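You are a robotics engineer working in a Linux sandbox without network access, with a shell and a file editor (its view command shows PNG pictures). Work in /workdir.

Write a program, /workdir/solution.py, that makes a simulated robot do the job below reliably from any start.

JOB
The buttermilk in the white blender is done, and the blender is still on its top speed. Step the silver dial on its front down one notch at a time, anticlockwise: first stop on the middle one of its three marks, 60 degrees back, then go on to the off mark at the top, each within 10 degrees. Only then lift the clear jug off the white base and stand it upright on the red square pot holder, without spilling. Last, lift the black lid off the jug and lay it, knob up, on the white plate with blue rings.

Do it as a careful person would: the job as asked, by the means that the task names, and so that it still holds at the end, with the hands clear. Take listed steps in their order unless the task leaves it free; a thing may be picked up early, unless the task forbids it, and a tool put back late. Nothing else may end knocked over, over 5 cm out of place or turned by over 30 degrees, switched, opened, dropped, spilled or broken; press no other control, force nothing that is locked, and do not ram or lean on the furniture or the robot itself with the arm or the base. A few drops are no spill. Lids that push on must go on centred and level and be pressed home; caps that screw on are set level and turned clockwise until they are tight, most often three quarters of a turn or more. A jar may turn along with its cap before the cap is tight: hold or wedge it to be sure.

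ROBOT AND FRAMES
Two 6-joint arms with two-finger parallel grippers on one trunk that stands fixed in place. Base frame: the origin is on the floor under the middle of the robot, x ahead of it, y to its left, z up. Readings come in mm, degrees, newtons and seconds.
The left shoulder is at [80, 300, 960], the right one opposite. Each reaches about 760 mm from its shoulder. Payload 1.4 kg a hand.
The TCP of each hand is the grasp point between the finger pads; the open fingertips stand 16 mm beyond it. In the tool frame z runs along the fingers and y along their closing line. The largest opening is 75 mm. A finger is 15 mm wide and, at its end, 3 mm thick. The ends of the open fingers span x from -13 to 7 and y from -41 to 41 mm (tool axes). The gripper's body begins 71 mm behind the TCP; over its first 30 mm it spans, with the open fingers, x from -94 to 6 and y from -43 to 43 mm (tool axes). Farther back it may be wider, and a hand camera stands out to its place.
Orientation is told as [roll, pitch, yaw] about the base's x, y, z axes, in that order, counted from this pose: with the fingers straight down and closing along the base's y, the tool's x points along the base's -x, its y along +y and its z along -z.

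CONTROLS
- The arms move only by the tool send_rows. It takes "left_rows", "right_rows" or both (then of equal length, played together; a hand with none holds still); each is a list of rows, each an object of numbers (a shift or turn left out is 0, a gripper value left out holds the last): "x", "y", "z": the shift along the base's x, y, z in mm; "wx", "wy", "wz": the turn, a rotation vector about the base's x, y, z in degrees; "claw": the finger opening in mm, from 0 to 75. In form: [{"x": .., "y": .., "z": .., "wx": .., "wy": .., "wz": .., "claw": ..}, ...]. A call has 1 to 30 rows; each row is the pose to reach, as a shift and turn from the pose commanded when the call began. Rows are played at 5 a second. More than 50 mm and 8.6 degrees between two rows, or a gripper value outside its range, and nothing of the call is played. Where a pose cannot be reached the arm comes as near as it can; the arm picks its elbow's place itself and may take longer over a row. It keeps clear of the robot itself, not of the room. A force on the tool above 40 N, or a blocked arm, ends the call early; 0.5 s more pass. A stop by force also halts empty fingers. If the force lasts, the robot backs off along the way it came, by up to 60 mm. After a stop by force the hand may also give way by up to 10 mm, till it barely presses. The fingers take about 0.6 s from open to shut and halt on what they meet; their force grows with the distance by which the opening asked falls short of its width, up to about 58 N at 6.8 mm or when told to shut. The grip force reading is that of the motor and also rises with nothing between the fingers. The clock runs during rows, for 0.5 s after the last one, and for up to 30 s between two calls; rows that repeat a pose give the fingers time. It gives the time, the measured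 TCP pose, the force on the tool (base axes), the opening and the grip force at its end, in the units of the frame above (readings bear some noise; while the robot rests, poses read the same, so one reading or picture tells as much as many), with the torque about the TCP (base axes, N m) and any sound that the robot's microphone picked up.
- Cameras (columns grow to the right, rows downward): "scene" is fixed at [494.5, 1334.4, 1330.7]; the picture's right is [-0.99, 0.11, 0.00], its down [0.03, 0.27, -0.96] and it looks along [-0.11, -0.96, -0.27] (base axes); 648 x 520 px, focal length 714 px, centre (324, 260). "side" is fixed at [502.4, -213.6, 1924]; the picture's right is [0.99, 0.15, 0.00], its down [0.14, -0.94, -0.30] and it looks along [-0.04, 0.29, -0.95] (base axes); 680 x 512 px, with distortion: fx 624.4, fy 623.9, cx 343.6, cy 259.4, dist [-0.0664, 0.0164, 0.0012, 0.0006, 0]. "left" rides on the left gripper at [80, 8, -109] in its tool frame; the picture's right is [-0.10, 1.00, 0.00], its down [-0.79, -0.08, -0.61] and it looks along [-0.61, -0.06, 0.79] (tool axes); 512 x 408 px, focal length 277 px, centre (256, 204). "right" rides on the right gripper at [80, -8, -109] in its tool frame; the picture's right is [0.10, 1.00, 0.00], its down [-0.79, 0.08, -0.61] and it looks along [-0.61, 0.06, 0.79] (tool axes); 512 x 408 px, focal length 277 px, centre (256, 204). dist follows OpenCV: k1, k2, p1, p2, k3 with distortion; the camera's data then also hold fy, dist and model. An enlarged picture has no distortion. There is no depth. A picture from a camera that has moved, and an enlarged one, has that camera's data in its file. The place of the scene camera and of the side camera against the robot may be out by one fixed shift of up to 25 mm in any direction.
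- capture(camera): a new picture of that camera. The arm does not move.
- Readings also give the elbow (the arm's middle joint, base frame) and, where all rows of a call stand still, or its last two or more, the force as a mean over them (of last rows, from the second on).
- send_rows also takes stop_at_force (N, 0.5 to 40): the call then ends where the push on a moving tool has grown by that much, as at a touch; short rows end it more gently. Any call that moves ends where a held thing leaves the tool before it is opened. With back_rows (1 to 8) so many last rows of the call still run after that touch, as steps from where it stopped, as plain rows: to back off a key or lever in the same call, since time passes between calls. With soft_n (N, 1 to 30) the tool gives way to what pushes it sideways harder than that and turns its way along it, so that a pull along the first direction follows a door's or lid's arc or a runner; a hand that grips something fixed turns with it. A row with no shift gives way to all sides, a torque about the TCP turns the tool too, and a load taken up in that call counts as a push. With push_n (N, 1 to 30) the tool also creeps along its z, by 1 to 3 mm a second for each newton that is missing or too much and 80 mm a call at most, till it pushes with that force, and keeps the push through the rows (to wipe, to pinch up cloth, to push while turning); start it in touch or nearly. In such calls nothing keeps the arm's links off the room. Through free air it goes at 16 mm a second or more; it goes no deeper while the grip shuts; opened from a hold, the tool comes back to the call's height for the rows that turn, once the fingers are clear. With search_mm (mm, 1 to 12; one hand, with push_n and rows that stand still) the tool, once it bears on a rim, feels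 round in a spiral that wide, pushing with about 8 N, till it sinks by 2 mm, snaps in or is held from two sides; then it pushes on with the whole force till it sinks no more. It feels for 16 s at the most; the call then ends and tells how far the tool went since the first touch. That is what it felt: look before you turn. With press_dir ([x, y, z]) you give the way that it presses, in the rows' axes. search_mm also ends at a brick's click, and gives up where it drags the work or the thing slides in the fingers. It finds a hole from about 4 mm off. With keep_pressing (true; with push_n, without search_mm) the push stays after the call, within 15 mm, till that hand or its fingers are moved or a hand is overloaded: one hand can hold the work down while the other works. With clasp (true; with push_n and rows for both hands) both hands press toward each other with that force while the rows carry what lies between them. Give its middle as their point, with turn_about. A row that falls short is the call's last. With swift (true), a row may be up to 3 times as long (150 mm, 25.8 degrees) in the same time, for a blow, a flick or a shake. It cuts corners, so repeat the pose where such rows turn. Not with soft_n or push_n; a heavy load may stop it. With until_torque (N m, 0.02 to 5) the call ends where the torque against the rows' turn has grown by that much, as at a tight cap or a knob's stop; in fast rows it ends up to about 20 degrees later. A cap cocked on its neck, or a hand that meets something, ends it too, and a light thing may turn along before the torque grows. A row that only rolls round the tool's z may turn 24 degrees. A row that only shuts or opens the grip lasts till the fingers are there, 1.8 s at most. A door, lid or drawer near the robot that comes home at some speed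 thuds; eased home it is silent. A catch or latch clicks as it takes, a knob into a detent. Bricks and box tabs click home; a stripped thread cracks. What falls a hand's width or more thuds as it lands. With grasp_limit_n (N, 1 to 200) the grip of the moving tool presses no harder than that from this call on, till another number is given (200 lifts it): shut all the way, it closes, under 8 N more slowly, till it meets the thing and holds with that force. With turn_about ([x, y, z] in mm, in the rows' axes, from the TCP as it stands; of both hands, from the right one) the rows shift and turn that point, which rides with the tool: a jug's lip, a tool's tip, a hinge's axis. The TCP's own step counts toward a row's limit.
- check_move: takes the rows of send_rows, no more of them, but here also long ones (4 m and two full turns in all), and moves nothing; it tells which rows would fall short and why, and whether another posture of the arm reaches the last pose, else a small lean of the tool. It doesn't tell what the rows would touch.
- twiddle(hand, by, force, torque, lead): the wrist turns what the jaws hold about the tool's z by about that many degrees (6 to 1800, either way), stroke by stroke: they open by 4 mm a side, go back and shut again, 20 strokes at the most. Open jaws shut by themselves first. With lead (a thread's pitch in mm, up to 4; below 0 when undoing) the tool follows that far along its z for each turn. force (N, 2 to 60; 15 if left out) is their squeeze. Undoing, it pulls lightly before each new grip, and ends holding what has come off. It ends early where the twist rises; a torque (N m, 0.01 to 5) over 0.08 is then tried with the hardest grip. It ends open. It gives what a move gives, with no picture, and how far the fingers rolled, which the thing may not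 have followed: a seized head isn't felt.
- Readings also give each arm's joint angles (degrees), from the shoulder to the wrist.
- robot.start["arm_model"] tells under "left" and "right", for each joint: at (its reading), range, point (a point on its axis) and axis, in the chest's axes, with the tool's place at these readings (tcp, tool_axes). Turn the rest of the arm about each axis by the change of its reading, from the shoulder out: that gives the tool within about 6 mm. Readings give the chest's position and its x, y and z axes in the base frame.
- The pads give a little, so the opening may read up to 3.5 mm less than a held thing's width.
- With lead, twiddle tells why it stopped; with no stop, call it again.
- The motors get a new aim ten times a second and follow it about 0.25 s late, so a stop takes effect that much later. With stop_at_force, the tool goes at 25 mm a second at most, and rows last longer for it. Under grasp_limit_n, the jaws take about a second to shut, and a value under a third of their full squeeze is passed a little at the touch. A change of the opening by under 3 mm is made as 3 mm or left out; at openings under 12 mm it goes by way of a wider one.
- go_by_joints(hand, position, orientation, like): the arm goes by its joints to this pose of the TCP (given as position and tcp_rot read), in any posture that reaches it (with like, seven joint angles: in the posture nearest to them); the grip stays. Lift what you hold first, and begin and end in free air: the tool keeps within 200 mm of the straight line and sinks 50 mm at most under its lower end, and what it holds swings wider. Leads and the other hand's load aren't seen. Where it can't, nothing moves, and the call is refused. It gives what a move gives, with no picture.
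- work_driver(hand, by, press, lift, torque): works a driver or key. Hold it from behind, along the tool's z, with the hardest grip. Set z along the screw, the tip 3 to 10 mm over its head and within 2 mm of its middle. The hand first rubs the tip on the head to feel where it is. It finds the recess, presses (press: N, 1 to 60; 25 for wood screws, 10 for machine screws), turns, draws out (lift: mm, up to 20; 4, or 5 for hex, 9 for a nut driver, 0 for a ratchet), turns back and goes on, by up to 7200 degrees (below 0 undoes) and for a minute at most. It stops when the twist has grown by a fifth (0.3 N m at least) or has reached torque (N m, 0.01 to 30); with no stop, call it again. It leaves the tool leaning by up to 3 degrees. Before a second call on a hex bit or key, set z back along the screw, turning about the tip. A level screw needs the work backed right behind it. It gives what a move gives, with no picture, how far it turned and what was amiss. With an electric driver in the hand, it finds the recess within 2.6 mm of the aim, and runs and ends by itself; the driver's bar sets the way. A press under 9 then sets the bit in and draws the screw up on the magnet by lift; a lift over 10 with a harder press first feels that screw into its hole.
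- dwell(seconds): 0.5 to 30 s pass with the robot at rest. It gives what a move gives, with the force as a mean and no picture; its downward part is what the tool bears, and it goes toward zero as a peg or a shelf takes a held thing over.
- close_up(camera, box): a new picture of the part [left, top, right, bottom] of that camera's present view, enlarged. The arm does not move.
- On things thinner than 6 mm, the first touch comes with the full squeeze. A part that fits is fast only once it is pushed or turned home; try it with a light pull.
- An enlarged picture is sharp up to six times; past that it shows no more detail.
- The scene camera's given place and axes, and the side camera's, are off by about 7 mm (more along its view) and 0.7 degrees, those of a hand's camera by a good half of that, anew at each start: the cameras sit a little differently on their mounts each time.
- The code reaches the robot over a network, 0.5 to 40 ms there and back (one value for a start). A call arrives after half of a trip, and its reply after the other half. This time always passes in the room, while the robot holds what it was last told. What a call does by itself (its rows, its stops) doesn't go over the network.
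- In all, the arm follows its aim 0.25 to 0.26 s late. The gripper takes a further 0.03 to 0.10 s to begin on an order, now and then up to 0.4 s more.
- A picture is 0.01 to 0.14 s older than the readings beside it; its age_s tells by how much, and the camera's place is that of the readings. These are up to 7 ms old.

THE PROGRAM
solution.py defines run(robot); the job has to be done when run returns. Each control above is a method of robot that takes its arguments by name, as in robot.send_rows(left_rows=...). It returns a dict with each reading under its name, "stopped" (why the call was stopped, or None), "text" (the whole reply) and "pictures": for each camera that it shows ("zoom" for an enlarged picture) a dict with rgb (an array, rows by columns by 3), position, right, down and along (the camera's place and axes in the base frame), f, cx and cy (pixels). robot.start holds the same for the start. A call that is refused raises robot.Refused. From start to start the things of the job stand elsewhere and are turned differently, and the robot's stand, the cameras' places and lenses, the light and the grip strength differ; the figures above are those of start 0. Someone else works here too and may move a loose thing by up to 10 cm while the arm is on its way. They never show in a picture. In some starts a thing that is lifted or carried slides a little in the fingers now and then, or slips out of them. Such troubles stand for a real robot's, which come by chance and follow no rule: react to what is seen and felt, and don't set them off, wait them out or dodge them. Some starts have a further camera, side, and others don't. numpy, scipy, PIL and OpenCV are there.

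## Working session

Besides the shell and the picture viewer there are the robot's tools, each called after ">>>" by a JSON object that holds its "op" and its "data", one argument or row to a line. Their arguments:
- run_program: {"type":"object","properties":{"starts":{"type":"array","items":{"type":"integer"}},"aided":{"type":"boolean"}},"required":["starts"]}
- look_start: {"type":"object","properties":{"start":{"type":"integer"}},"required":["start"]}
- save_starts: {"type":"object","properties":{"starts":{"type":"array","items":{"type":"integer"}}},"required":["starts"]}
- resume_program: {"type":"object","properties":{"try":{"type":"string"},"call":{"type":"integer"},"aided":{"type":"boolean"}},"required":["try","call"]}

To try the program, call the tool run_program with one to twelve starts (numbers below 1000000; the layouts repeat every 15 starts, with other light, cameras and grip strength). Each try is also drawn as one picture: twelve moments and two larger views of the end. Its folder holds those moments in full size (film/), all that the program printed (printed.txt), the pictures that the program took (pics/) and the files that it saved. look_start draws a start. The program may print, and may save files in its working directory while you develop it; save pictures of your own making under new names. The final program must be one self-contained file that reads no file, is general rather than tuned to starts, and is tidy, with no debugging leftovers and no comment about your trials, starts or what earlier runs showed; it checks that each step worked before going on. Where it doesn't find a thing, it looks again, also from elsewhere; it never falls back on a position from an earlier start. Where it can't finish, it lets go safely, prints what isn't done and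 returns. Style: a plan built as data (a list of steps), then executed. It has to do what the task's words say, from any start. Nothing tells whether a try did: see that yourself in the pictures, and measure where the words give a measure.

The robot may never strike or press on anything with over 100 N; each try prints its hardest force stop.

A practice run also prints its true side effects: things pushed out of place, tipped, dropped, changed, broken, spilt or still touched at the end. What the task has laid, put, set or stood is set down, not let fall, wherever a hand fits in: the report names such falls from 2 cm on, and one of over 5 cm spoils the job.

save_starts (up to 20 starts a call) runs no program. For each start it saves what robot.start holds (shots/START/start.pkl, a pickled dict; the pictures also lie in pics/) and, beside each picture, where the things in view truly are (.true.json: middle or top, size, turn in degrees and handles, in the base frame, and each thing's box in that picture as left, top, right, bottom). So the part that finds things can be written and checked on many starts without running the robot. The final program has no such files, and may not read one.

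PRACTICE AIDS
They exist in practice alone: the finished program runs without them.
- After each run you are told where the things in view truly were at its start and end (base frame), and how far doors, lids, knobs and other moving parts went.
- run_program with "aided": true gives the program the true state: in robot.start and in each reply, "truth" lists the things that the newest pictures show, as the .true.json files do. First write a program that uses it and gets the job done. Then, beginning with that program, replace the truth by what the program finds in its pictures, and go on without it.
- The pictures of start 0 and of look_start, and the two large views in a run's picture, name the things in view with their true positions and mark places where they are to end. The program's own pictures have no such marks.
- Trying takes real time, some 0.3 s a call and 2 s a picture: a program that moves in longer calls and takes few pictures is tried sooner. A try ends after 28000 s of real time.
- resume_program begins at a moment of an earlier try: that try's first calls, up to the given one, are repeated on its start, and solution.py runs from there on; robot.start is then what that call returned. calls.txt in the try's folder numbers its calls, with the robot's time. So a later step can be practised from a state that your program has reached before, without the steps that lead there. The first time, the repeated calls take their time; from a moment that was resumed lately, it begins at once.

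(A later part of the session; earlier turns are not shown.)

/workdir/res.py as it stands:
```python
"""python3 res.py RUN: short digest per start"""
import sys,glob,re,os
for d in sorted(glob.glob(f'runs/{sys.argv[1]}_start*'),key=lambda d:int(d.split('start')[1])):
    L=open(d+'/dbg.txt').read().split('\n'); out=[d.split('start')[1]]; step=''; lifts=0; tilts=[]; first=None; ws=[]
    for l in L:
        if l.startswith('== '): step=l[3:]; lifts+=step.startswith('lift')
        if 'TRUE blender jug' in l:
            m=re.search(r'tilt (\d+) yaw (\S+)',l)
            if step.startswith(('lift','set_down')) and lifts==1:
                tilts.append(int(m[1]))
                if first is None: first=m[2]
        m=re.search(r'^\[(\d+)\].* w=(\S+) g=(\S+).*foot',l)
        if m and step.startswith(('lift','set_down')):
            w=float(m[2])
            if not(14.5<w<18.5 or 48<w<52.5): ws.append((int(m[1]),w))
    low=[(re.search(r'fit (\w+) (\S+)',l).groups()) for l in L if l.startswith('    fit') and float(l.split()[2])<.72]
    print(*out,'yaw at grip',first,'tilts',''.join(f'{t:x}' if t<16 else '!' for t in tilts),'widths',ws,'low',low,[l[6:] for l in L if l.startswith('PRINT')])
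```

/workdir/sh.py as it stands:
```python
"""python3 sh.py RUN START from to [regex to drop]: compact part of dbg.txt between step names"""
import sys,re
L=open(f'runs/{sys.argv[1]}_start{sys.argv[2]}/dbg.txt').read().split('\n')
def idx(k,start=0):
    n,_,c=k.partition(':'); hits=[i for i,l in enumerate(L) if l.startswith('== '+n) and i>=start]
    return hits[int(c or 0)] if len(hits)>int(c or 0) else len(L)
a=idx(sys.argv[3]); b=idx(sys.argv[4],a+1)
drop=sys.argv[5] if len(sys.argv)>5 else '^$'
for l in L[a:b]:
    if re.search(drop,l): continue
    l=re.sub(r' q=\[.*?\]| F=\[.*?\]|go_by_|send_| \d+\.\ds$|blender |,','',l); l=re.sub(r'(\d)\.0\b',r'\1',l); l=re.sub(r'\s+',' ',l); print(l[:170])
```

>>> {"op": "run_program", "data": {
  "starts": [39,40,41,42,43,44,45,46,47,48,49,50],
  "aided": true
}}

```text
start 39: the program ran to its end; ended at 184 s after 182 calls; force stops 0; side effects: none; picture: runs/025_start39/film.png
truly, at the start (base frame, mm): mixer grinder speed dial middle [577.0, -60.0, 885.0], turned to 120.0 degrees (shut 0.0, open 120.0); blender jug middle [670.0, -85.0, 1053.0], turned -90.0 degrees; pot holder middle [508.0, 133.0, 806.0], turned 85.0 degrees; blender lid middle [670.0, -60.0, 1162.0], turned -90.0 degrees; dinner plate middle [313.0, 403.0, 812.0], turned 11.0 degrees; tongs middle [515.0, 425.0, 815.0], turned -87.0 degrees; chilli middle [450.0, -100.0, 810.0], turned -80.0 degrees; chilli middle [485.0, -100.0, 810.0], turned -88.0 degrees; chilli middle [520.0, -100.0, 810.0], turned -96.0 degrees; oil spoon middle [565.0, 500.0, 807.0], turned 82.0 degrees; top right drawers drawer middle [441.0, 50.0, 688.0], slid to 0.0 (shut 0.0, open 475.0); dish cloth middle [303.0, -3.0, 801.0], its own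 corners [[224.0, 82.0, 801.0], [219.0, -77.0, 801.0], [378.0, -84.0, 801.0], [383.0, 75.0, 801.0]], 100% lying open; oil jar middle [722.0, 437.0, 874.0], turned -72.0 degrees; lid middle [722.0, 437.0, 940.0], turned -72.0 degrees; wooden spatula middle [687.0, 506.0, 869.0], turned -178.0 degrees; mixer grinder middle [670.0, -60.0, 875.0], turned -90.0 degrees
truly, at the end (base frame, mm): mixer grinder speed dial middle [577.0, -60.0, 885.0], turned to 0.3 degrees (shut 0.0, open 120.0); blender jug middle [537.0, 111.0, 912.0], turned -91.0 degrees; pot holder middle [513.0, 136.0, 806.0], turned 86.0 degrees; blender lid middle [321.0, 412.0, 823.0], turned -14.0 degrees; dinner plate middle [313.0, 403.0, 812.0], turned 11.0 degrees; tongs middle [515.0, 425.0, 815.0], turned -87.0 degrees; chilli middle [450.0, -100.0, 810.0], turned -80.0 degrees; chilli middle [485.0, -100.0, 810.0], turned -88.0 degrees; chilli middle [520.0, -100.0, 810.0], turned -96.0 degrees; lid middle [722.0, 437.0, 940.0], turned -72.0 degrees; oil spoon middle [565.0, 500.0, 807.0], turned 82.0 degrees; dish cloth middle [303.0, -3.0, 801.0], its own corners [[224.0, 82.0, 801.0], [219.0, -77.0, 801.0], [378.0, -84.0, 801.0], [383.0, 75.0, 801.0]], 100% lying open; black pepper jar middle [780.0, 305.0, 1045.0], turned 180.0 degrees
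truly, parts that move: mixer grinder speed dial turns from 0 (shut) to 120 (open) degrees: 120 at the start, 0.3 to 120 on the way, 0.3 at the end; top right drawers drawer slides from 0 (shut) to 475 (open) mm: 0 at the start, 0 to 0 on the way, 0 at the end; kitchen scale tare button slides from 0 (shut) to 2 (open) mm: -0 at the start, -0 to -0 on the way, -0 at the end; second right drawers drawer slides from 0 (shut) to 475 (open) mm: 0 at the start, 0 to 0 on the way, 0 at the end; mixer grinder drive turns from 0 (shut) to 180 (open) degrees: 126632 at the start, 126632 to 126632 on the way, 126632 at the end; right pot cupboard door turns from 0 (shut) to 108 (open) degrees: 0 at the start, 0 to 0 on the way, 0 at the end
Done.

start 40: the program ran to its end; ended at 190 s after 192 calls; force stops 0; side effects: none; picture: runs/025_start40/film.png
truly, at the start (base frame, mm): mixer grinder speed dial middle [577.0, -60.0, 885.0], turned to 120.0 degrees (shut 0.0, open 120.0); blender jug middle [670.0, -85.0, 1053.0], turned -90.0 degrees; pot holder middle [521.0, 151.0, 806.0], turned 91.0 degrees; blender lid middle [670.0, -60.0, 1162.0], turned -90.0 degrees; dinner plate middle [319.0, 403.0, 812.0], turned -177.0 degrees; tongs middle [515.0, 425.0, 815.0], turned -87.0 degrees; chilli middle [450.0, -100.0, 810.0], turned -80.0 degrees; chilli middle [485.0, -100.0, 810.0], turned -88.0 degrees; chilli middle [520.0, -100.0, 810.0], turned -96.0 degrees; cinnamon jar middle [685.0, 305.0, 923.0], turned 180.0 degrees; oil spoon middle [565.0, 500.0, 807.0], turned 82.0 degrees; top right drawers drawer middle [441.0, 50.0, 688.0], slid to 0.0 (shut 0.0, open 475.0); dish cloth middle [303.0, -3.0, 801.0], its own corners [[224.0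, 82.0, 801.0], [219.0, -77.0, 801.0], [378.0, -84.0, 801.0], [383.0, 75.0, 801.0]], 100% lying open; paprika jar middle [690.0, 305.0, 1045.0], turned 180.0 degrees; oil jar middle [722.0, 437.0, 874.0], turned -72.0 degrees; wooden spatula middle [687.0, 506.0, 869.0], turned -178.0 degrees
truly, at the end (base frame, mm): mixer grinder speed dial middle [577.0, -60.0, 885.0], turned to 0.5 degrees (shut 0.0, open 120.0); blender jug middle [547.0, 129.0, 912.0], turned -80.0 degrees; pot holder middle [525.0, 155.0, 806.0], turned 91.0 degrees; blender lid middle [331.0, 406.0, 822.0], turned 0.0 degrees; dinner plate middle [319.0, 403.0, 812.0], turned -177.0 degrees; tongs middle [515.0, 425.0, 815.0], turned -87.0 degrees; paprika jar middle [690.0, 305.0, 1045.0], turned 180.0 degrees; chilli middle [450.0, -100.0, 810.0], turned -80.0 degrees; cinnamon jar middle [685.0, 305.0, 923.0], turned 180.0 degrees; chilli middle [485.0, -100.0, 810.0], turned -88.0 degrees; chilli middle [520.0, -100.0, 810.0], turned -96.0 degrees; oil spoon middle [565.0, 500.0, 807.0], turned 82.0 degrees; lid middle [722.0, 437.0, 940.0], turned -72.0 degrees; dish cloth middle [303.0, -3.0, 801.0], its own corners [[224.0, 82.0, 801.0], [219.0, -77.0, 801.0], [378.0, -84.0, 801.0], [383.0, 75.0, 801.0]], 100% lying open; lid middle [780.0, 305.0, 1079.0], turned -180.0 degrees; black pepper jar middle [780.0, 305.0, 1045.0], turned 180.0 degrees
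truly, parts that move: mixer grinder speed dial turns from 0 (shut) to 120 (open) degrees: 120 at the start, 0.5 to 120 on the way, 0.5 at the end; top right drawers drawer slides from 0 (shut) to 475 (open) mm: 0 at the start, 0 to 0 on the way, 0 at the end; kitchen scale tare button slides from 0 (shut) to 2 (open) mm: -0 at the start, -0 to -0 on the way, -0 at the end; second right drawers drawer slides from 0 (shut) to 475 (open) mm: 0 at the start, 0 to 0 on the way, 0 at the end; mixer grinder drive turns from 0 (shut) to 180 (open) degrees: 128612 at the start, 128612 to 128612 on the way, 128612 at the end
Done.

start 41: the program ran to its end; ended at 277 s after 286 calls; force stops 0; side effects: none; picture: runs/025_start41/film.png
truly, at the start (base frame, mm): mixer grinder speed dial middle [577.0, -60.0, 885.0], turned to 120.0 degrees (shut 0.0, open 120.0); blender jug middle [670.0, -85.0, 1053.0], turned -90.0 degrees; pot holder middle [480.0, 100.0, 806.0], turned -90.0 degrees; blender lid middle [670.0, -60.0, 1162.0], turned -90.0 degrees; dinner plate middle [334.0, 324.0, 812.0], turned 87.0 degrees; tongs middle [515.0, 425.0, 815.0], turned -87.0 degrees; chilli middle [450.0, -100.0, 810.0], turned -80.0 degrees; chilli middle [485.0, -100.0, 810.0], turned -88.0 degrees; chilli middle [520.0, -100.0, 810.0], turned -96.0 degrees; cinnamon jar middle [685.0, 305.0, 923.0], turned 180.0 degrees; oil spoon middle [565.0, 500.0, 807.0], turned 82.0 degrees; top right drawers drawer middle [441.0, 50.0, 688.0], slid to 0.0 (shut 0.0, open 475.0); dish cloth middle [303.0, -3.0, 801.0], its own corners [[224.0, 82.0, 801.0], [219.0, -77.0, 801.0], [378.0, -84.0, 801.0], [383.0, 75.0, 801.0]], 100% lying open; paprika jar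 middle [690.0, 305.0, 1045.0], turned 180.0 degrees; oil jar middle [722.0, 437.0, 874.0], turned -72.0 degrees; lid middle [722.0, 437.0, 940.0], turned -72.0 degrees
truly, at the end (base frame, mm): mixer grinder speed dial middle [577.0, -60.0, 885.0], turned to 0.3 degrees (shut 0.0, open 120.0); blender jug middle [474.0, 91.0, 913.0], turned -83.0 degrees; pot holder middle [488.0, 108.0, 806.0], turned -91.0 degrees; blender lid middle [346.0, 328.0, 822.0], turned -52.0 degrees; dinner plate middle [334.0, 324.0, 812.0], turned 87.0 degrees; paprika jar middle [690.0, 305.0, 1045.0], turned 180.0 degrees; tongs middle [515.0, 425.0, 815.0], turned -87.0 degrees; chilli middle [450.0, -100.0, 810.0], turned -80.0 degrees; chilli middle [485.0, -100.0, 810.0], turned -88.0 degrees; cinnamon jar middle [685.0, 305.0, 923.0], turned 180.0 degrees; chilli middle [520.0, -100.0, 810.0], turned -96.0 degrees; oil spoon middle [565.0, 500.0, 807.0], turned 82.0 degrees; lid middle [722.0, 437.0, 940.0], turned -72.0 degrees; dish cloth middle [303.0, -3.0, 801.0], its own corners [[224.0, 82.0, 801.0], [219.0, -77.0, 801.0], [378.0, -84.0, 801.0], [383.0, 75.0, 801.0]], 100% lying open; lid middle [780.0, 305.0, 1079.0], turned -180.0 degrees; mixer grinder drive middle [670.0, -60.0, 946.0], turned to 122683.9 degrees (shut 0.0, open 180.0)
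truly, parts that move: mixer grinder speed dial turns from 0 (shut) to 120 (open) degrees: 120 at the start, 0.3 to 120 on the way, 0.3 at the end; top right drawers drawer slides from 0 (shut) to 475 (open) mm: 0 at the start, 0 to 0 on the way, 0 at the end; kitchen scale tare button slides from 0 (shut) to 2 (open) mm: -0 at the start, -0 to -0 on the way, -0 at the end; second right drawers drawer slides from 0 (shut) to 475 (open) mm: 0 at the start, 0 to 0 on the way, 0 at the end; mixer grinder drive turns from 0 (shut) to 180 (open) degrees: 122684 at the start, 122684 to 122684 on the way, 122684 at the end
Looking again: the jug has come down beside its place.
Trouble: the jug is not squarely on the pot holder.
Done.

start 42: the program ran to its end; ended at 180 s after 183 calls; force stops 0; side effects: none; picture: runs/025_start42/film.png
truly, at the start (base frame, mm): mixer grinder speed dial middle [577.0, -60.0, 885.0], turned to 120.0 degrees (shut 0.0, open 120.0); blender jug middle [670.0, -85.0, 1053.0], turned -90.0 degrees; pot holder middle [479.0, 63.0, 806.0], turned 100.0 degrees; blender lid middle [670.0, -60.0, 1162.0], turned -90.0 degrees; dinner plate middle [309.0, 328.0, 812.0], turned -83.0 degrees; tongs middle [515.0, 425.0, 815.0], turned -87.0 degrees; chilli middle [450.0, -100.0, 810.0], turned -80.0 degrees; chilli middle [485.0, -100.0, 810.0], turned -88.0 degrees; chilli middle [520.0, -100.0, 810.0], turned -96.0 degrees; oil spoon middle [565.0, 500.0, 807.0], turned 82.0 degrees; top right drawers drawer middle [441.0, 50.0, 688.0], slid to 0.0 (shut 0.0, open 475.0); dish cloth middle [303.0, -3.0, 801.0], its own corners [[224.0, 82.0, 801.0], [219.0, -77.0, 801.0], [378.0, -84.0, 801.0], [383.0, 75.0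, 801.0]], 100% lying open; paprika jar middle [690.0, 305.0, 1045.0], turned 180.0 degrees; oil jar middle [722.0, 437.0, 874.0], turned -72.0 degrees; wooden spatula middle [687.0, 506.0, 869.0], turned -178.0 degrees; lid middle [722.0, 437.0, 940.0], turned -72.0 degrees
truly, at the end (base frame, mm): mixer grinder speed dial middle [577.0, -60.0, 885.0], turned to 0.4 degrees (shut 0.0, open 120.0); blender jug middle [503.0, 47.0, 912.0], turned -81.0 degrees; pot holder middle [484.0, 68.0, 806.0], turned 99.0 degrees; blender lid middle [310.0, 333.0, 822.0], turned -12.0 degrees; dinner plate middle [309.0, 328.0, 812.0], turned -83.0 degrees; paprika jar middle [690.0, 305.0, 1045.0], turned 180.0 degrees; tongs middle [515.0, 425.0, 815.0], turned -87.0 degrees; chilli middle [450.0, -100.0, 810.0], turned -80.0 degrees; chilli middle [485.0, -100.0, 810.0], turned -88.0 degrees; chilli middle [520.0, -100.0, 810.0], turned -96.0 degrees; oil spoon middle [565.0, 500.0, 807.0], turned 82.0 degrees; lid middle [722.0, 437.0, 940.0], turned -72.0 degrees; dish cloth middle [303.0, -3.0, 801.0], its own corners [[224.0, 82.0, 801.0], [219.0, -77.0, 801.0], [378.0, -84.0, 801.0], [383.0, 75.0, 801.0]], 100% lying open; black pepper jar middle [780.0, 305.0, 1045.0], turned 180.0 degrees; mixer grinder drive middle [670.0, -60.0, 946.0], turned to 119643.1 degrees (shut 0.0, open 180.0)
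truly, parts that move: mixer grinder speed dial turns from 0 (shut) to 120 (open) degrees: 120 at the start, 0.4 to 120 on the way, 0.4 at the end; top right drawers drawer slides from 0 (shut) to 475 (open) mm: 0 at the start, 0 to 0 on the way, 0 at the end; kitchen scale tare button slides from 0 (shut) to 2 (open) mm: -0 at the start, -0 to -0 on the way, -0 at the end; second right drawers drawer slides from 0 (shut) to 475 (open) mm: 0 at the start, 0 to 0 on the way, 0 at the end; mixer grinder drive turns from 0 (shut) to 180 (open) degrees: 119643 at the start, 119643 to 119643 on the way, 119643 at the end; right pot cupboard door turns from 0 (shut) to 108 (open) degrees: 0 at the start, 0 to 0 on the way, 0 at the end
Done.

start 43: the program ran to its end; ended at 375 s after 358 calls; force stops 0; side effects: mixer jug tipped; spilled 145 ml or g; something was spilt; picture: runs/025_start43/film.png
truly, at the start (base frame, mm): mixer grinder speed dial middle [577.0, -60.0, 885.0], turned to 120.0 degrees (shut 0.0, open 120.0); blender jug middle [670.0, -85.0, 1053.0], turned -90.0 degrees; pot holder middle [480.0, 100.0, 806.0], turned -90.0 degrees; blender lid middle [670.0, -60.0, 1162.0], turned -90.0 degrees; dinner plate middle [318.0, 343.0, 812.0], turned 96.0 degrees; tongs middle [515.0, 425.0, 815.0], turned -87.0 degrees; chilli middle [450.0, -100.0, 810.0], turned -80.0 degrees; chilli middle [485.0, -100.0, 810.0], turned -88.0 degrees; chilli middle [520.0, -100.0, 810.0], turned -96.0 degrees; cinnamon jar middle [685.0, 305.0, 923.0], turned 180.0 degrees; oil spoon middle [565.0, 500.0, 807.0], turned 82.0 degrees; top right drawers drawer middle [441.0, 50.0, 688.0], slid to 0.0 (shut 0.0, open 475.0); dish cloth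 middle [303.0, -3.0, 801.0], its own corners [[224.0, 82.0, 801.0], [219.0, -77.0, 801.0], [378.0, -84.0, 801.0], [383.0, 75.0, 801.0]], 100% lying open; paprika jar middle [690.0, 305.0, 1045.0], turned 180.0 degrees; oil jar middle [722.0, 437.0, 874.0], turned -72.0 degrees; lid middle [722.0, 437.0, 940.0], turned -72.0 degrees
truly, at the end (base frame, mm): mixer grinder speed dial middle [577.0, -60.0, 885.0], turned to 0.3 degrees (shut 0.0, open 120.0); blender jug middle [538.0, 16.0, 887.0], turned -61.0 degrees; pot holder middle [479.0, 116.0, 806.0], turned -94.0 degrees; blender lid middle [623.0, 98.0, 872.0], turned -52.0 degrees; dinner plate middle [318.0, 343.0, 812.0], turned 96.0 degrees; paprika jar middle [690.0, 305.0, 1045.0], turned 180.0 degrees; tongs middle [515.0, 425.0, 815.0], turned -87.0 degrees; chilli middle [436.0, -104.0, 807.0], turned -81.0 degrees; chilli middle [485.0, -100.0, 810.0], turned -88.0 degrees; cinnamon jar middle [685.0, 305.0, 923.0], turned 180.0 degrees; chilli middle [520.0, -100.0, 810.0], turned -96.0 degrees; oil spoon middle [565.0, 500.0, 807.0], turned 82.0 degrees; lid middle [722.0, 437.0, 940.0], turned -72.0 degrees; dish cloth middle [303.0, -3.0, 801.0], its own corners [[224.0, 82.0, 801.0], [219.0, -77.0, 801.0], [378.0, -84.0, 801.0], [383.0, 75.0, 801.0]], 100% lying open; lid middle [780.0, 305.0, 1079.0], turned -180.0 degrees; black pepper jar middle [780.0, 305.0, 1045.0], turned 180.0 degrees
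truly, parts that move: mixer grinder speed dial turns from 0 (shut) to 120 (open) degrees: 120 at the start, 0.3 to 120 on the way, 0.3 at the end; top right drawers drawer slides from 0 (shut) to 475 (open) mm: 0 at the start, 0 to 0 on the way, 0 at the end; kitchen scale tare button slides from 0 (shut) to 2 (open) mm: -0 at the start, -0 to -0 on the way, -0 at the end; second right drawers drawer slides from 0 (shut) to 475 (open) mm: 0 at the start, 0 to 0 on the way, 0 at the end; mixer grinder drive turns from 0 (shut) to 180 (open) degrees: 128725 at the start, 128725 to 128725 on the way, 128725 at the end
Looking again: the jug has come down beside its place.
Looking again: the jug has come down beside its place.
Looking again: the jug has come down beside its place.
Looking again: the jug has come down beside its place.
Trouble: the jug does not come to rest on the pot holder.
Trouble: the handle is not where it was seen.
Trouble: the jug is nowhere to be seen.
Trouble: the jug is nowhere to be seen.
Not done: stand the jug on the pot holder; lay the lid on the plate; take the hands clear.

start 44: the program ran to its end; ended at 175 s after 178 calls; force stops 0; side effects: none; picture: runs/025_start44/film.png
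truly, at the start (base frame, mm): mixer grinder speed dial middle [577.0, -10.0, 885.0], turned to 120.0 degrees (shut 0.0, open 120.0); blender jug middle [670.0, -35.0, 1053.0], turned -90.0 degrees; pot holder middle [472.0, 119.0, 806.0], turned -90.0 degrees; blender lid middle [670.0, -10.0, 1162.0], turned -90.0 degrees; dinner plate middle [319.0, 387.0, 812.0], turned 94.0 degrees; tongs middle [515.0, 475.0, 815.0], turned -87.0 degrees; chilli middle [450.0, -50.0, 810.0], turned -80.0 degrees; chilli middle [485.0, -50.0, 810.0], turned -88.0 degrees; dish cloth middle [303.0, 47.0, 801.0], its own corners [[224.0, 132.0, 801.0], [219.0, -27.0, 801.0], [378.0, -34.0, 801.0], [383.0, 125.0, 801.0]], 100% lying open; chilli middle [520.0, -50.0, 810.0], turned -96.0 degrees; top right drawers drawer middle [441.0, 100.0, 688.0], slid to 0.0 (shut 0.0, open 475.0); oil spoon middle [565.0, 550.0, 807.0], turned 82.0 degrees; kitchen scale tare button middle [694.0, 140.0, 819.0], slid to -0.0 (shut 0.0, open 2.0); turmeric jar middle [765.0, 355.0, 923.0], turned 180.0 degrees; oil jar middle [722.0, 487.0, 874.0], turned -72.0 degrees; lid middle [765.0, 355.0, 957.0], turned 180.0 degrees
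truly, at the end (base frame, mm): mixer grinder speed dial middle [577.0, -10.0, 885.0], turned to 0.1 degrees (shut 0.0, open 120.0); blender jug middle [476.0, 106.0, 913.0], turned -69.0 degrees; pot holder middle [476.0, 122.0, 806.0], turned -90.0 degrees; blender lid middle [324.0, 391.0, 822.0], turned -29.0 degrees; dinner plate middle [319.0, 387.0, 812.0], turned 94.0 degrees; tongs middle [515.0, 475.0, 815.0], turned -87.0 degrees; chilli middle [450.0, -50.0, 810.0], turned -80.0 degrees; dish cloth middle [303.0, 47.0, 801.0], its own corners [[224.0, 132.0, 801.0], [219.0, -27.0, 801.0], [378.0, -34.0, 801.0], [383.0, 125.0, 801.0]], 100% lying open; chilli middle [485.0, -50.0, 810.0], turned -88.0 degrees; chilli middle [520.0, -50.0, 810.0], turned -96.0 degrees; lid middle [780.0, 355.0, 1079.0], turned -180.0 degrees
truly, parts that move: mixer grinder speed dial turns from 0 (shut) to 120 (open) degrees: 120 at the start, 0.1 to 120 on the way, 0.1 at the end; top right drawers drawer slides from 0 (shut) to 475 (open) mm: 0 at the start, 0 to 0 on the way, 0 at the end; kitchen scale tare button slides from 0 (shut) to 2 (open) mm: -0 at the start, -0 to -0 on the way, -0 at the end; second right drawers drawer slides from 0 (shut) to 475 (open) mm: 0 at the start, 0 to 0 on the way, 0 at the end; mixer grinder drive turns from 0 (shut) to 180 (open) degrees: 119701 at the start, 119701 to 119701 on the way, 119701 at the end; right pot cupboard door turns from 0 (shut) to 108 (open) degrees: 0 at the start, 0 to 0 on the way, 0 at the end
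Done.

start 45: the program ran to its end; ended at 184 s after 184 calls; force stops 0; side effects: none; picture: runs/025_start45/film.png
truly, at the start (base frame, mm): mixer grinder speed dial middle [577.0, -60.0, 885.0], turned to 120.0 degrees (shut 0.0, open 120.0); blender jug middle [670.0, -85.0, 1053.0], turned -90.0 degrees; pot holder middle [480.0, 100.0, 806.0], turned -90.0 degrees; blender lid middle [670.0, -60.0, 1162.0], turned -90.0 degrees; dinner plate middle [320.0, 349.0, 812.0], turned -87.0 degrees; tongs middle [515.0, 425.0, 815.0], turned -87.0 degrees; chilli middle [450.0, -100.0, 810.0], turned -80.0 degrees; chilli middle [485.0, -100.0, 810.0], turned -88.0 degrees; chilli middle [520.0, -100.0, 810.0], turned -96.0 degrees; oil spoon middle [565.0, 500.0, 807.0], turned 82.0 degrees; top right drawers drawer middle [441.0, 50.0, 688.0], slid to 0.0 (shut 0.0, open 475.0); dish cloth middle [303.0, -3.0, 801.0], its own corners [[224.0, 82.0, 801.0], [219.0, -77.0, 801.0], [378.0, -84.0, 801.0], [383.0, 75.0, 801.0]], 100% lying open; oil jar middle [722.0, 437.0, 874.0], turned -72.0 degrees; lid middle [722.0, 437.0, 940.0], turned -72.0 degrees; wooden spatula middle [687.0, 506.0, 869.0], turned -178.0 degrees; mixer grinder middle [670.0, -60.0, 875.0], turned -90.0 degrees
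truly, at the end (base frame, mm): mixer grinder speed dial middle [577.0, -60.0, 885.0], turned to 0.0 degrees (shut 0.0, open 120.0); blender jug middle [485.0, 86.0, 913.0], turned -69.0 degrees; pot holder middle [485.0, 104.0, 806.0], turned -89.0 degrees; blender lid middle [327.0, 352.0, 822.0], turned -49.0 degrees; dinner plate middle [320.0, 349.0, 812.0], turned -87.0 degrees; tongs middle [515.0, 425.0, 815.0], turned -87.0 degrees; chilli middle [450.0, -100.0, 810.0], turned -80.0 degrees; chilli middle [485.0, -100.0, 810.0], turned -88.0 degrees; chilli middle [520.0, -100.0, 810.0], turned -96.0 degrees; oil spoon middle [565.0, 500.0, 807.0], turned 82.0 degrees; lid middle [722.0, 437.0, 940.0], turned -72.0 degrees; dish cloth middle [303.0, -3.0, 801.0], its own corners [[224.0, 82.0, 801.0], [219.0, -77.0, 801.0], [378.0, -84.0, 801.0], [383.0, 75.0, 801.0]], 100% lying open; black pepper jar middle [780.0, 305.0, 1045.0], turned 180.0 degrees; mixer grinder drive middle [670.0, -60.0, 946.0], turned to 130445.5 degrees (shut 0.0, open 180.0)
truly, parts that move: mixer grinder speed dial turns from 0 (shut) to 120 (open) degrees: 120 at the start, 0 to 120 on the way, 0 at the end; top right drawers drawer slides from 0 (shut) to 475 (open) mm: 0 at the start, 0 to 0 on the way, 0 at the end; kitchen scale tare button slides from 0 (shut) to 2 (open) mm: -0 at the start, -0 to -0 on the way, -0 at the end; second right drawers drawer slides from 0 (shut) to 475 (open) mm: 0 at the start, 0 to 0 on the way, 0 at the end; mixer grinder drive turns from 0 (shut) to 180 (open) degrees: 130446 at the start, 130446 to 130446 on the way, 130446 at the end; right pot cupboard door turns from 0 (shut) to 108 (open) degrees: 0 at the start, 0 to 0 on the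 way, 0 at the end
Done.

start 46: the program ran to its end; ended at 182 s after 182 calls; force stops 0; side effects: none; picture: runs/025_start46/film.png
truly, at the start (base frame, mm): mixer grinder speed dial middle [627.0, -10.0, 885.0], turned to 120.0 degrees (shut 0.0, open 120.0); blender jug middle [720.0, -35.0, 1053.0], turned -90.0 degrees; pot holder middle [530.0, 150.0, 806.0], turned -90.0 degrees; blender lid middle [720.0, -10.0, 1162.0], turned -90.0 degrees; dinner plate middle [357.0, 383.0, 812.0], turned 6.0 degrees; tongs middle [565.0, 475.0, 815.0], turned -87.0 degrees; dish cloth middle [353.0, 47.0, 801.0], its own corners [[274.0, 132.0, 801.0], [269.0, -27.0, 801.0], [428.0, -34.0, 801.0], [433.0, 125.0, 801.0]], 100% lying open; chilli middle [500.0, -50.0, 810.0], turned -80.0 degrees; chilli middle [535.0, -50.0, 810.0], turned -88.0 degrees; top right drawers drawer middle [491.0, 100.0, 688.0], slid to 0.0 (shut 0.0, open 475.0); chilli middle [570.0, -50.0, 810.0], turned -96.0 degrees; cinnamon jar middle [735.0, 355.0, 923.0], turned 180.0 degrees; lid middle [735.0, 355.0, 957.0], turned 180.0 degrees; oil spoon middle [615.0, 550.0, 807.0], turned 82.0 degrees; paprika jar middle [740.0, 355.0, 1045.0], turned 180.0 degrees; kitchen scale tare button middle [744.0, 140.0, 819.0], slid to -0.0 (shut 0.0, open 2.0)
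truly, at the end (base frame, mm): mixer grinder speed dial middle [627.0, -10.0, 885.0], turned to 0.2 degrees (shut 0.0, open 120.0); blender jug middle [533.0, 141.0, 913.0], turned -69.0 degrees; pot holder middle [532.0, 152.0, 806.0], turned -90.0 degrees; blender lid middle [360.0, 388.0, 822.0], turned -30.0 degrees; dinner plate middle [357.0, 383.0, 812.0], turned 6.0 degrees; lid middle [740.0, 355.0, 1079.0], turned 180.0 degrees; tongs middle [565.0, 475.0, 815.0], turned -87.0 degrees; paprika jar middle [740.0, 355.0, 1045.0], turned 180.0 degrees; dish cloth middle [353.0, 47.0, 801.0], its own corners [[274.0, 132.0, 801.0], [269.0, -27.0, 801.0], [428.0, -34.0, 801.0], [433.0, 125.0, 801.0]], 100% lying open; chilli middle [500.0, -50.0, 810.0], turned -80.0 degrees; lid middle [735.0, 355.0, 957.0], turned 180.0 degrees; chilli middle [535.0, -50.0, 810.0], turned -88.0 degrees; cinnamon jar middle [735.0, 355.0, 923.0], turned 180.0 degrees
truly, parts that move: mixer grinder speed dial turns from 0 (shut) to 120 (open) degrees: 120 at the start, 0.2 to 120 on the way, 0.2 at the end; top right drawers drawer slides from 0 (shut) to 475 (open) mm: 0 at the start, 0 to 0 on the way, 0 at the end; kitchen scale tare button slides from 0 (shut) to 2 (open) mm: -0 at the start, -0 to -0 on the way, -0 at the end; mixer grinder drive turns from 0 (shut) to 180 (open) degrees: 127858 at the start, 127858 to 127858 on the way, 127858 at the end
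Done.

start 47: the program ran to its end; ended at 176 s after 173 calls; force stops 0; side effects: none; picture: runs/025_start47/film.png
truly, at the start (base frame, mm): mixer grinder speed dial middle [627.0, -60.0, 885.0], turned to 120.0 degrees (shut 0.0, open 120.0); blender jug middle [720.0, -85.0, 1053.0], turned -90.0 degrees; pot holder middle [620.0, 142.0, 806.0], turned 92.0 degrees; blender lid middle [720.0, -60.0, 1162.0], turned -90.0 degrees; dinner plate middle [384.0, 348.0, 812.0], turned 89.0 degrees; tongs middle [565.0, 425.0, 815.0], turned -87.0 degrees; chilli middle [500.0, -100.0, 810.0], turned -80.0 degrees; chilli middle [535.0, -100.0, 810.0], turned -88.0 degrees; chilli middle [570.0, -100.0, 810.0], turned -96.0 degrees; dish cloth middle [353.0, -3.0, 801.0], its own corners [[274.0, 82.0, 801.0], [269.0, -77.0, 801.0], [428.0, -84.0, 801.0], [433.0, 75.0, 801.0]], 100% lying open; oil spoon middle [615.0, 500.0, 807.0], turned 82.0 degrees; top right drawers drawer middle [491.0, 50.0, 688.0], slid to 0.0 (shut 0.0, open 475.0); cinnamon jar middle [735.0, 305.0, 923.0], turned 180.0 degrees; lid middle [735.0, 305.0, 957.0], turned 180.0 degrees; paprika jar middle [740.0, 305.0, 1045.0], turned 180.0 degrees; lid middle [740.0, 305.0, 1079.0], turned 180.0 degrees
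truly, at the end (base frame, mm): mixer grinder speed dial middle [627.0, -60.0, 885.0], turned to 0.1 degrees (shut 0.0, open 120.0); blender jug middle [635.0, 117.0, 912.0], turned -100.0 degrees; pot holder middle [621.0, 142.0, 806.0], turned 92.0 degrees; blender lid middle [387.0, 348.0, 822.0], turned -109.0 degrees; dinner plate middle [384.0, 348.0, 812.0], turned 89.0 degrees; tongs middle [565.0, 425.0, 815.0], turned -87.0 degrees; chilli middle [500.0, -100.0, 810.0], turned -80.0 degrees; lid middle [740.0, 305.0, 1079.0], turned 180.0 degrees; paprika jar middle [740.0, 305.0, 1045.0], turned 180.0 degrees; chilli middle [535.0, -100.0, 810.0], turned -88.0 degrees; lid middle [735.0, 305.0, 957.0], turned 180.0 degrees; chilli middle [570.0, -100.0, 810.0], turned -96.0 degrees; dish cloth middle [353.0, -3.0, 801.0], its own corners [[274.0, 82.0, 801.0], [269.0, -77.0, 801.0], [428.0, -84.0, 801.0], [433.0, 75.0, 801.0]], 100% lying open; cinnamon jar middle [735.0, 305.0, 923.0], turned 180.0 degrees
truly, parts that move: mixer grinder speed dial turns from 0 (shut) to 120 (open) degrees: 120 at the start, 0.1 to 120 on the way, 0.1 at the end; top right drawers drawer slides from 0 (shut) to 475 (open) mm: 0 at the start, 0 to 0 on the way, 0 at the end; kitchen scale tare button slides from 0 (shut) to 2 (open) mm: -0 at the start, -0 to -0 on the way, -0 at the end; second right drawers drawer slides from 0 (shut) to 475 (open) mm: 0 at the start, 0 to 0 on the way, 0 at the end; mixer grinder drive turns from 0 (shut) to 180 (open) degrees: 123253 at the start, 123253 to 123253 on the way, 123253 at the end
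Done.

start 48: the program ran to its end; ended at 181 s after 181 calls; force stops 0; side effects: none; picture: runs/025_start48/film.png
truly, at the start (base frame, mm): mixer grinder speed dial middle [577.0, -110.0, 885.0], turned to 120.0 degrees (shut 0.0, open 120.0); blender jug middle [670.0, -135.0, 1053.0], turned -90.0 degrees; pot holder middle [509.0, 65.0, 806.0], turned 96.0 degrees; blender lid middle [670.0, -110.0, 1162.0], turned -90.0 degrees; dinner plate middle [302.0, 303.0, 812.0], turned 177.0 degrees; tongs middle [515.0, 375.0, 815.0], turned -87.0 degrees; chilli middle [450.0, -150.0, 810.0], turned -80.0 degrees; chilli middle [485.0, -150.0, 810.0], turned -88.0 degrees; chilli middle [520.0, -150.0, 810.0], turned -96.0 degrees; oil spoon middle [565.0, 450.0, 807.0], turned 82.0 degrees; dish cloth middle [303.0, -53.0, 801.0], its own corners [[224.0, 32.0, 801.0], [219.0, -127.0, 801.0], [378.0, -134.0, 801.0], [383.0, 25.0, 801.0]], 100% lying open; cinnamon jar middle [685.0, 255.0, 923.0], turned 180.0 degrees; lid middle [685.0, 255.0, 957.0], turned 180.0 degrees; mixer grinder middle [670.0, -110.0, 875.0], turned -90.0 degrees; wooden spatula middle [687.0, 456.0, 869.0], turned -178.0 degrees; paprika jar middle [690.0, 255.0, 1045.0], turned 180.0 degrees
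truly, at the end (base frame, mm): mixer grinder speed dial middle [577.0, -110.0, 885.0], turned to 0.5 degrees (shut 0.0, open 120.0); blender jug middle [531.0, 48.0, 912.0], turned -90.0 degrees; pot holder middle [515.0, 69.0, 806.0], turned 95.0 degrees; blender lid middle [312.0, 311.0, 823.0], turned -33.0 degrees; dinner plate middle [302.0, 303.0, 812.0], turned 177.0 degrees; lid middle [690.0, 255.0, 1079.0], turned 180.0 degrees; tongs middle [515.0, 375.0, 815.0], turned -87.0 degrees; chilli middle [450.0, -150.0, 810.0], turned -80.0 degrees; paprika jar middle [690.0, 255.0, 1045.0], turned 180.0 degrees; chilli middle [485.0, -150.0, 810.0], turned -88.0 degrees; lid middle [685.0, 255.0, 957.0], turned 180.0 degrees; chilli middle [520.0, -150.0, 810.0], turned -96.0 degrees; cinnamon jar middle [685.0, 255.0, 923.0], turned 180.0 degrees; dish cloth middle [303.0, -53.0, 801.0], its own corners [[224.0, 32.0, 801.0], [219.0, -127.0, 801.0], [378.0, -134.0, 801.0], [383.0, 25.0, 801.0]], 100% lying open; oil spoon middle [565.0, 450.0, 807.0], turned 82.0 degrees; mixer grinder drive middle [670.0, -110.0, 946.0], turned to 119995.9 degrees (shut 0.0, open 180.0)
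truly, parts that move: mixer grinder speed dial turns from 0 (shut) to 120 (open) degrees: 120 at the start, 0.5 to 120 on the way, 0.5 at the end; top right drawers drawer slides from 0 (shut) to 475 (open) mm: 0 at the start, 0 to 0 on the way, 0 at the end; kitchen scale tare button slides from 0 (shut) to 2 (open) mm: -0 at the start, -0 to -0 on the way, -0 at the end; mixer grinder drive turns from 0 (shut) to 180 (open) degrees: 119996 at the start, 119996 to 119996 on the way, 119996 at the end
Done.

start 49: the program ran to its end; ended at 178 s after 180 calls; force stops 0; side effects: none; picture: runs/025_start49/film.png
truly, at the start (base frame, mm): mixer grinder speed dial middle [627.0, -110.0, 885.0], turned to 120.0 degrees (shut 0.0, open 120.0); blender jug middle [720.0, -135.0, 1053.0], turned -90.0 degrees; pot holder middle [530.0, 21.0, 806.0], turned 170.0 degrees; blender lid middle [720.0, -110.0, 1162.0], turned -90.0 degrees; dinner plate middle [390.0, 260.0, 812.0], turned -90.0 degrees; chilli middle [500.0, -150.0, 810.0], turned -80.0 degrees; tongs middle [565.0, 375.0, 815.0], turned -87.0 degrees; chilli middle [535.0, -150.0, 810.0], turned -88.0 degrees; chilli middle [570.0, -150.0, 810.0], turned -96.0 degrees; dish cloth middle [353.0, -53.0, 801.0], its own corners [[274.0, 32.0, 801.0], [269.0, -127.0, 801.0], [428.0, -134.0, 801.0], [433.0, 25.0, 801.0]], 100% lying open; oil spoon middle [615.0, 450.0, 807.0], turned 82.0 degrees; top right drawers drawer middle [491.0, 0.0, 688.0], slid to 0.0 (shut 0.0, open 475.0); chutney bowl middle [500.0, 650.0, 820.0], turned -90.0 degrees; mixer grinder middle [720.0, -110.0, 875.0], turned -90.0 degrees; wooden spatula middle [737.0, 456.0, 869.0], turned -178.0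 degrees; oil jar middle [772.0, 387.0, 874.0], turned -72.0 degrees
truly, at the end (base frame, mm): mixer grinder speed dial middle [627.0, -110.0, 885.0], turned to 0.0 degrees (shut 0.0, open 120.0); blender jug middle [543.0, 6.0, 913.0], turned -82.0 degrees; pot holder middle [533.0, 23.0, 806.0], turned 170.0 degrees; blender lid middle [399.0, 257.0, 822.0], turned -81.0 degrees; dinner plate middle [390.0, 260.0, 812.0], turned -90.0 degrees; chilli middle [500.0, -150.0, 810.0], turned -80.0 degrees; tongs middle [565.0, 375.0, 815.0], turned -87.0 degrees; chilli middle [535.0, -150.0, 810.0], turned -88.0 degrees; dish cloth middle [353.0, -53.0, 801.0], its own corners [[274.0, 32.0, 801.0], [269.0, -127.0, 801.0], [428.0, -134.0, 801.0], [433.0, 25.0, 801.0]], 100% lying open; chilli middle [570.0, -150.0, 810.0], turned -96.0 degrees; oil spoon middle [615.0, 450.0, 807.0], turned 82.0 degrees
truly, parts that move: mixer grinder speed dial turns from 0 (shut) to 120 (open) degrees: 120 at the start, 0 to 120 on the way, 0 at the end; top right drawers drawer slides from 0 (shut) to 475 (open) mm: 0 at the start, 0 to 0 on the way, 0 at the end; kitchen scale tare button slides from 0 (shut) to 2 (open) mm: -0 at the start, -0 to -0 on the way, -0 at the end; mixer grinder drive turns from 0 (shut) to 180 (open) degrees: 125655 at the start, 125655 to 125655 on the way, 125655 at the end
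Done.

start 50: the program ran to its end; ended at 185 s after 181 calls; force stops 0; side effects: none; picture: runs/025_start50/film.png
truly, at the start (base frame, mm): mixer grinder speed dial middle [627.0, -60.0, 885.0], turned to 120.0 degrees (shut 0.0, open 120.0); blender jug middle [720.0, -85.0, 1053.0], turned -90.0 degrees; pot holder middle [530.0, 100.0, 806.0], turned -90.0 degrees; blender lid middle [720.0, -60.0, 1162.0], turned -90.0 degrees; dinner plate middle [370.0, 422.0, 812.0], turned 5.0 degrees; tongs middle [565.0, 425.0, 815.0], turned -87.0 degrees; chilli middle [500.0, -100.0, 810.0], turned -80.0 degrees; chilli middle [535.0, -100.0, 810.0], turned -88.0 degrees; chilli middle [570.0, -100.0, 810.0], turned -96.0 degrees; dish cloth middle [353.0, -3.0, 801.0], its own corners [[274.0, 82.0, 801.0], [269.0, -77.0, 801.0], [428.0, -84.0, 801.0], [433.0, 75.0, 801.0]], 100% lying open; oil spoon middle [615.0, 500.0, 807.0], turned 82.0 degrees; top right drawers drawer middle [491.0, 50.0, 688.0], slid to 0.0 (shut 0.0, open 475.0); cinnamon jar middle [735.0, 305.0, 923.0], turned 180.0 degrees; lid middle [735.0, 305.0, 957.0], turned 180.0 degrees; paprika jar middle [740.0, 305.0, 1045.0], turned 180.0 degrees; lid middle [740.0, 305.0, 1079.0], turned 180.0 degrees
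truly, at the end (base frame, mm): mixer grinder speed dial middle [627.0, -60.0, 885.0], turned to 0.0 degrees (shut 0.0, open 120.0); blender jug middle [535.0, 88.0, 913.0], turned -69.0 degrees; pot holder middle [536.0, 104.0, 806.0], turned -89.0 degrees; blender lid middle [373.0, 426.0, 822.0], turned -29.0 degrees; dinner plate middle [370.0, 422.0, 812.0], turned 5.0 degrees; tongs middle [565.0, 425.0, 815.0], turned -87.0 degrees; lid middle [740.0, 305.0, 1079.0], turned 180.0 degrees; chilli middle [500.0, -100.0, 810.0], turned -80.0 degrees; paprika jar middle [740.0, 305.0, 1045.0], turned 180.0 degrees; chilli middle [535.0, -100.0, 810.0], turned -88.0 degrees; lid middle [735.0, 305.0, 957.0], turned 180.0 degrees; chilli middle [570.0, -100.0, 810.0], turned -96.0 degrees; cinnamon jar middle [735.0, 305.0, 923.0], turned 180.0 degrees; dish cloth middle [353.0, -3.0, 801.0], its own corners [[274.0, 82.0, 801.0], [269.0, -77.0, 801.0], [428.0, -84.0, 801.0], [433.0, 75.0, 801.0]], 100% lying open
truly, parts that move: mixer grinder speed dial turns from 0 (shut) to 120 (open) degrees: 120 at the start, -0 to 120 on the way, 0 at the end; top right drawers drawer slides from 0 (shut) to 475 (open) mm: 0 at the start, 0 to 0 on the way, 0 at the end; kitchen scale tare button slides from 0 (shut) to 2 (open) mm: -0 at the start, -0 to -0 on the way, -0 at the end; second right drawers drawer slides from 0 (shut) to 475 (open) mm: 0 at the start, 0 to 0 on the way, 0 at the end; mixer grinder drive turns from 0 (shut) to 180 (open) degrees: 122396 at the start, 122396 to 122396 on the way, 122396 at the end; right pot cupboard door turns from 0 (shut) to 108 (open) degrees: 0 at the start, 0 to 0 on the way, 0 at the end
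Done.
```

```bash
cd /workdir; python3 res.py 025 | cut -c1-200; python3 sh.py 025 43 lift put_down 'TRUE (pot|dinner|mixer|blender lid)|fit POT|dwell|joints' | cut -c1-120 | head -75
```

```text
39 yaw at grip -90.0 tilts 022255554 widths [] low [('COLLAR', '0.67'), ('COLLAR', '0.70')] ['Done.']
40 yaw at grip -90.0 tilts 011100012 widths [] low [('LID_TOP', '0.70')] ['Done.']
41 yaw at grip -90.0 tilts 0!!!!!!!!!!!!!!!! widths [(76, 37.1)] low [('COLLAR', '0.46'), ('COLLAR', '0.48'), ('COLLAR', '0.59'), ('COLLAR', '0.47'), ('COLLAR', '0.37'), ('COLLAR', '0.69'), ('JUG', '0
42 yaw at grip -90.0 tilts 021211112 widths [] low [('TIPS', '0.70')] ['Done.']
43 yaw at grip -90.0 tilts 0!!!!!!!!!!!!!!!!!!!!!!!!!!!!!!!!!!!!!!!!!!!!!!!!! widths [(83, 40.3)] low [('COLLAR', '0.34'), ('COLLAR', '0.35'), ('COLLAR', '0.36'), ('COLLAR', '0.36'), ('COLLAR', '0.34'
44 yaw at grip -90.0 tilts 032211101 widths [] low [] ['Done.']
45 yaw at grip -90.0 tilts 021111113 widths [] low [] ['Done.']
46 yaw at grip -89.0 tilts 186644433 widths [] low [('COLLAR', '0.71'), ('COLLAR', '0.65')] ['Done.']
47 yaw at grip -90.0 tilts 020001122 widths [] low [('LID_TOP', '0.64')] ['Done.']
48 yaw at grip -90.0 tilts 021211112 widths [] low [] ['Done.']
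49 yaw at grip -90.0 tilts 02121112 widths [] low [('LID_TOP', '0.66')] ['Done.']
50 yaw at grip -90.0 tilts 032211112 widths [] low [] ['Done.']
== lift
[78] t=88 capture right
 TRUE jug [670 -85 1053] tilt 0 yaw -90 z [950 1155] [[670 -168 1077]]
 in hand 0.60 handle at [ 2.6 0.8 -1.1] turned [ 1.3 -0.4 1.5]
 aim [670.1 -60.4 963.6] lag [0.9 0.6 4.4]
 aim [670.1 -60.4 963.6] lag [3. 1.2 8.4]
 aim [670.1 -60.4 987. ] lag [ -0.9 0.4 -13.2]
 aim [ 670.1 -60.4 1010.3] lag [ 3. 1. -12.5]
 aim [ 670.1 -60.4 1033.6] lag [4.9 7.3 8.4]
 aim [ 650.8 -44.7 1033.8] lag [ 9.7 2.8 11.5]
 aim [ 631.6 -29. 1034. ] lag [ 9.3 3.5 12.5]
 aim [ 612.3 -13.3 1034.2] lag [ 9.2 3.1 13.3]
[88] t=96.2 capture right
 TRUE jug [661 -74 1071] tilt 35 yaw -128 z [920 1222] [[629 -131 1128]]
 in hand 0.52 handle at [ 28.9 -3.8 -10.5] turned [ 8.3 8.7 -10.5]
 aim [ 593. 2.3 1034.4] lag [ 8.3 4. 13.1]
 aim [ 573.7 18. 1034.6] lag [4.3 4.9 6.6]
 aim [ 554.5 33.7 1034.7] lag [ 0.6 4.9 -14.1]
 aim [ 535.2 49.4 1034.9] lag [ 1.6 5.3 -4.3]
 aim [ 515.9 65.1 1035.1] lag [ 1.4 7.2 -4. ]
 aim [ 496.6 80.8 1035.3] lag [-0.6 7.5 -1.2]
 aim [ 477.4 96.5 1035.5] lag [-1.7 9.2 -1.4]
 aim [ 458.1 112.2 1035.7] lag [-1.5 8.4 -2.4]
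[97] t=102.5 capture right
 TRUE jug [513 48 1039] tilt 55 yaw -115 z [887 1191] [[508 9 1116]]
 in hand 0.35 handle at [ 32.8 4.2 -20.3] turned [ 3.5 -1.2 -6.4]
== set_down
[98] t=102.5 close_up left
 TRUE jug [513 48 1039] tilt 55 yaw -115 z [887 1191] [[508 9 1116]]
 aim [ 458.1 112.2 1014.3] lag [-3.7 7.2 -0.5]
 aim [458.1 112.2 992.9] lag [-4.7 7.4 6.4]
 aim [458.1 112.2 971.6] lag [-4.2 6.9 13.9]
 aim [458.1 112.2 950.2] lag [-5. 6.7 11. ]
 aim [458.1 112.2 928.8] lag [-4.3 7.5 12.9]
[105] t=108 close_up left
 TRUE jug [510 47 949] tilt 53 yaw -115 z [796 1101] [[503 6 1025]]
 fit COLLAR 0.34 at [430. 160.7 908.9] moved [-32.9 45.2 -19.9] rot [ 4.8 -0.3 -0. ]
 aim [458.1 112.2 906.9] lag [-3.4 8.2 12.6]
 aim [458.1 112.2 884.9] lag [ 3.9 14.2 34.1]
 aim [458.1 112.2 863. ] lag [11.8 22. 56.7]
[109] t=110.9 capture right
 TRUE jug [514 50 924] tilt 56 yaw -114 z [773 1076] [[510 12 1002]]
 in hand 0.43 handle at [-3.2 4. 8.5] turned [-1. 8.2 -1.3]
[111] t=112.2 close_up left
 TRUE jug [514 50 924] tilt 56 yaw -114 z [773 1076] [[510 12 1002]]
 fit COLLAR 0.35 at [463.1 112.4 864.4] moved [-15.5 -18.1 -42.4] rot [ 0. -1.6 -0. ]
 aim [458.1 112.2 863. ] lag [11.7 21.9 56.5]
[114] t=114.4 close_up left
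 TRUE jug [514 50 924] tilt 56 yaw -114 z [772 1075] [[510 12 1002]]
 fit COLLAR 0.36 at [462.8 115.5 866.2] moved [-16.3 -14.4 -40.4] rot [ 0.8 -3.3 -0. ]
 aim [458.1 112.2 863. ] lag [11.7 21.8 56.3]
[117] t=116.7 close_up left
 TRUE jug [514 49 924] tilt 56 yaw -114 z [772 1075] [[510 11 1001]]
 fit COLLAR 0.36 at [462.7 115.1 866.1] moved [-16.3 -14.8 -40.3] rot [ 0.6 -3.5 -0. ]
 aim [458.1 112.2 863. ] lag [11.6 21.7 56. ]
[120] t=119 close_up left
 TRUE jug [514 49 923] tilt 56 yaw -114 z [772 1075] [[510 11 1001]]
 fit COLLAR 0.34 at [462.7 115.3 866.1] moved [-16.1 -14.4 -40.1] rot [ 0.9 -3.9 -0. ]
 aim [446.7 90.6 863. ] lag [13.9 21.7 45.4]
 aim [446.7 90.6 854.3] lag [13.5 21.7 53.6]
[124] t=122.1 close_up left
 TRUE jug [502 25 912] tilt 58 yaw -113 z [762 1063] [[500 -11 991]]
 fit COLLAR 0.14 at [492.7 95.1 807.5] moved [ 24. -15.1 -0.1] rot [ 3. 0.7 -0. ]
PRINT Looking again: the jug has come down beside its place.
 aim [446.7 90.6 876.3] lag [ 6.7 17.6 30.3]
 aim [446.7 90.6 898.4] lag [-3. 9.9 4.8]
 aim [446.7 90.6 920.5] lag [-4.7 8.5 1.8]
[128] t=124.8 capture right
 TRUE jug [489 14 926] tilt 63 yaw -112 z [780 1073] [[492 -17 1007]]
 in hand 0.49 handle at [11.4 4.2 21.3] turned [-0.8 8.3 1.8]
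 aim [446.7 90.6 942.5] lag [-3.8 9.1 1.6]
 aim [446.7 90.6 964.6] lag [-3.9 8.9 -0.4]
 aim [446.7 90.6 986.7] lag [-2.4 9.1 -0. ]
 aim [ 446.7 90.6 1008.7] lag [-2.6 9.6 -1.9]
 aim [ 446.7 90.6 1030.8] lag [-1.1 10.6 -0.2]
```

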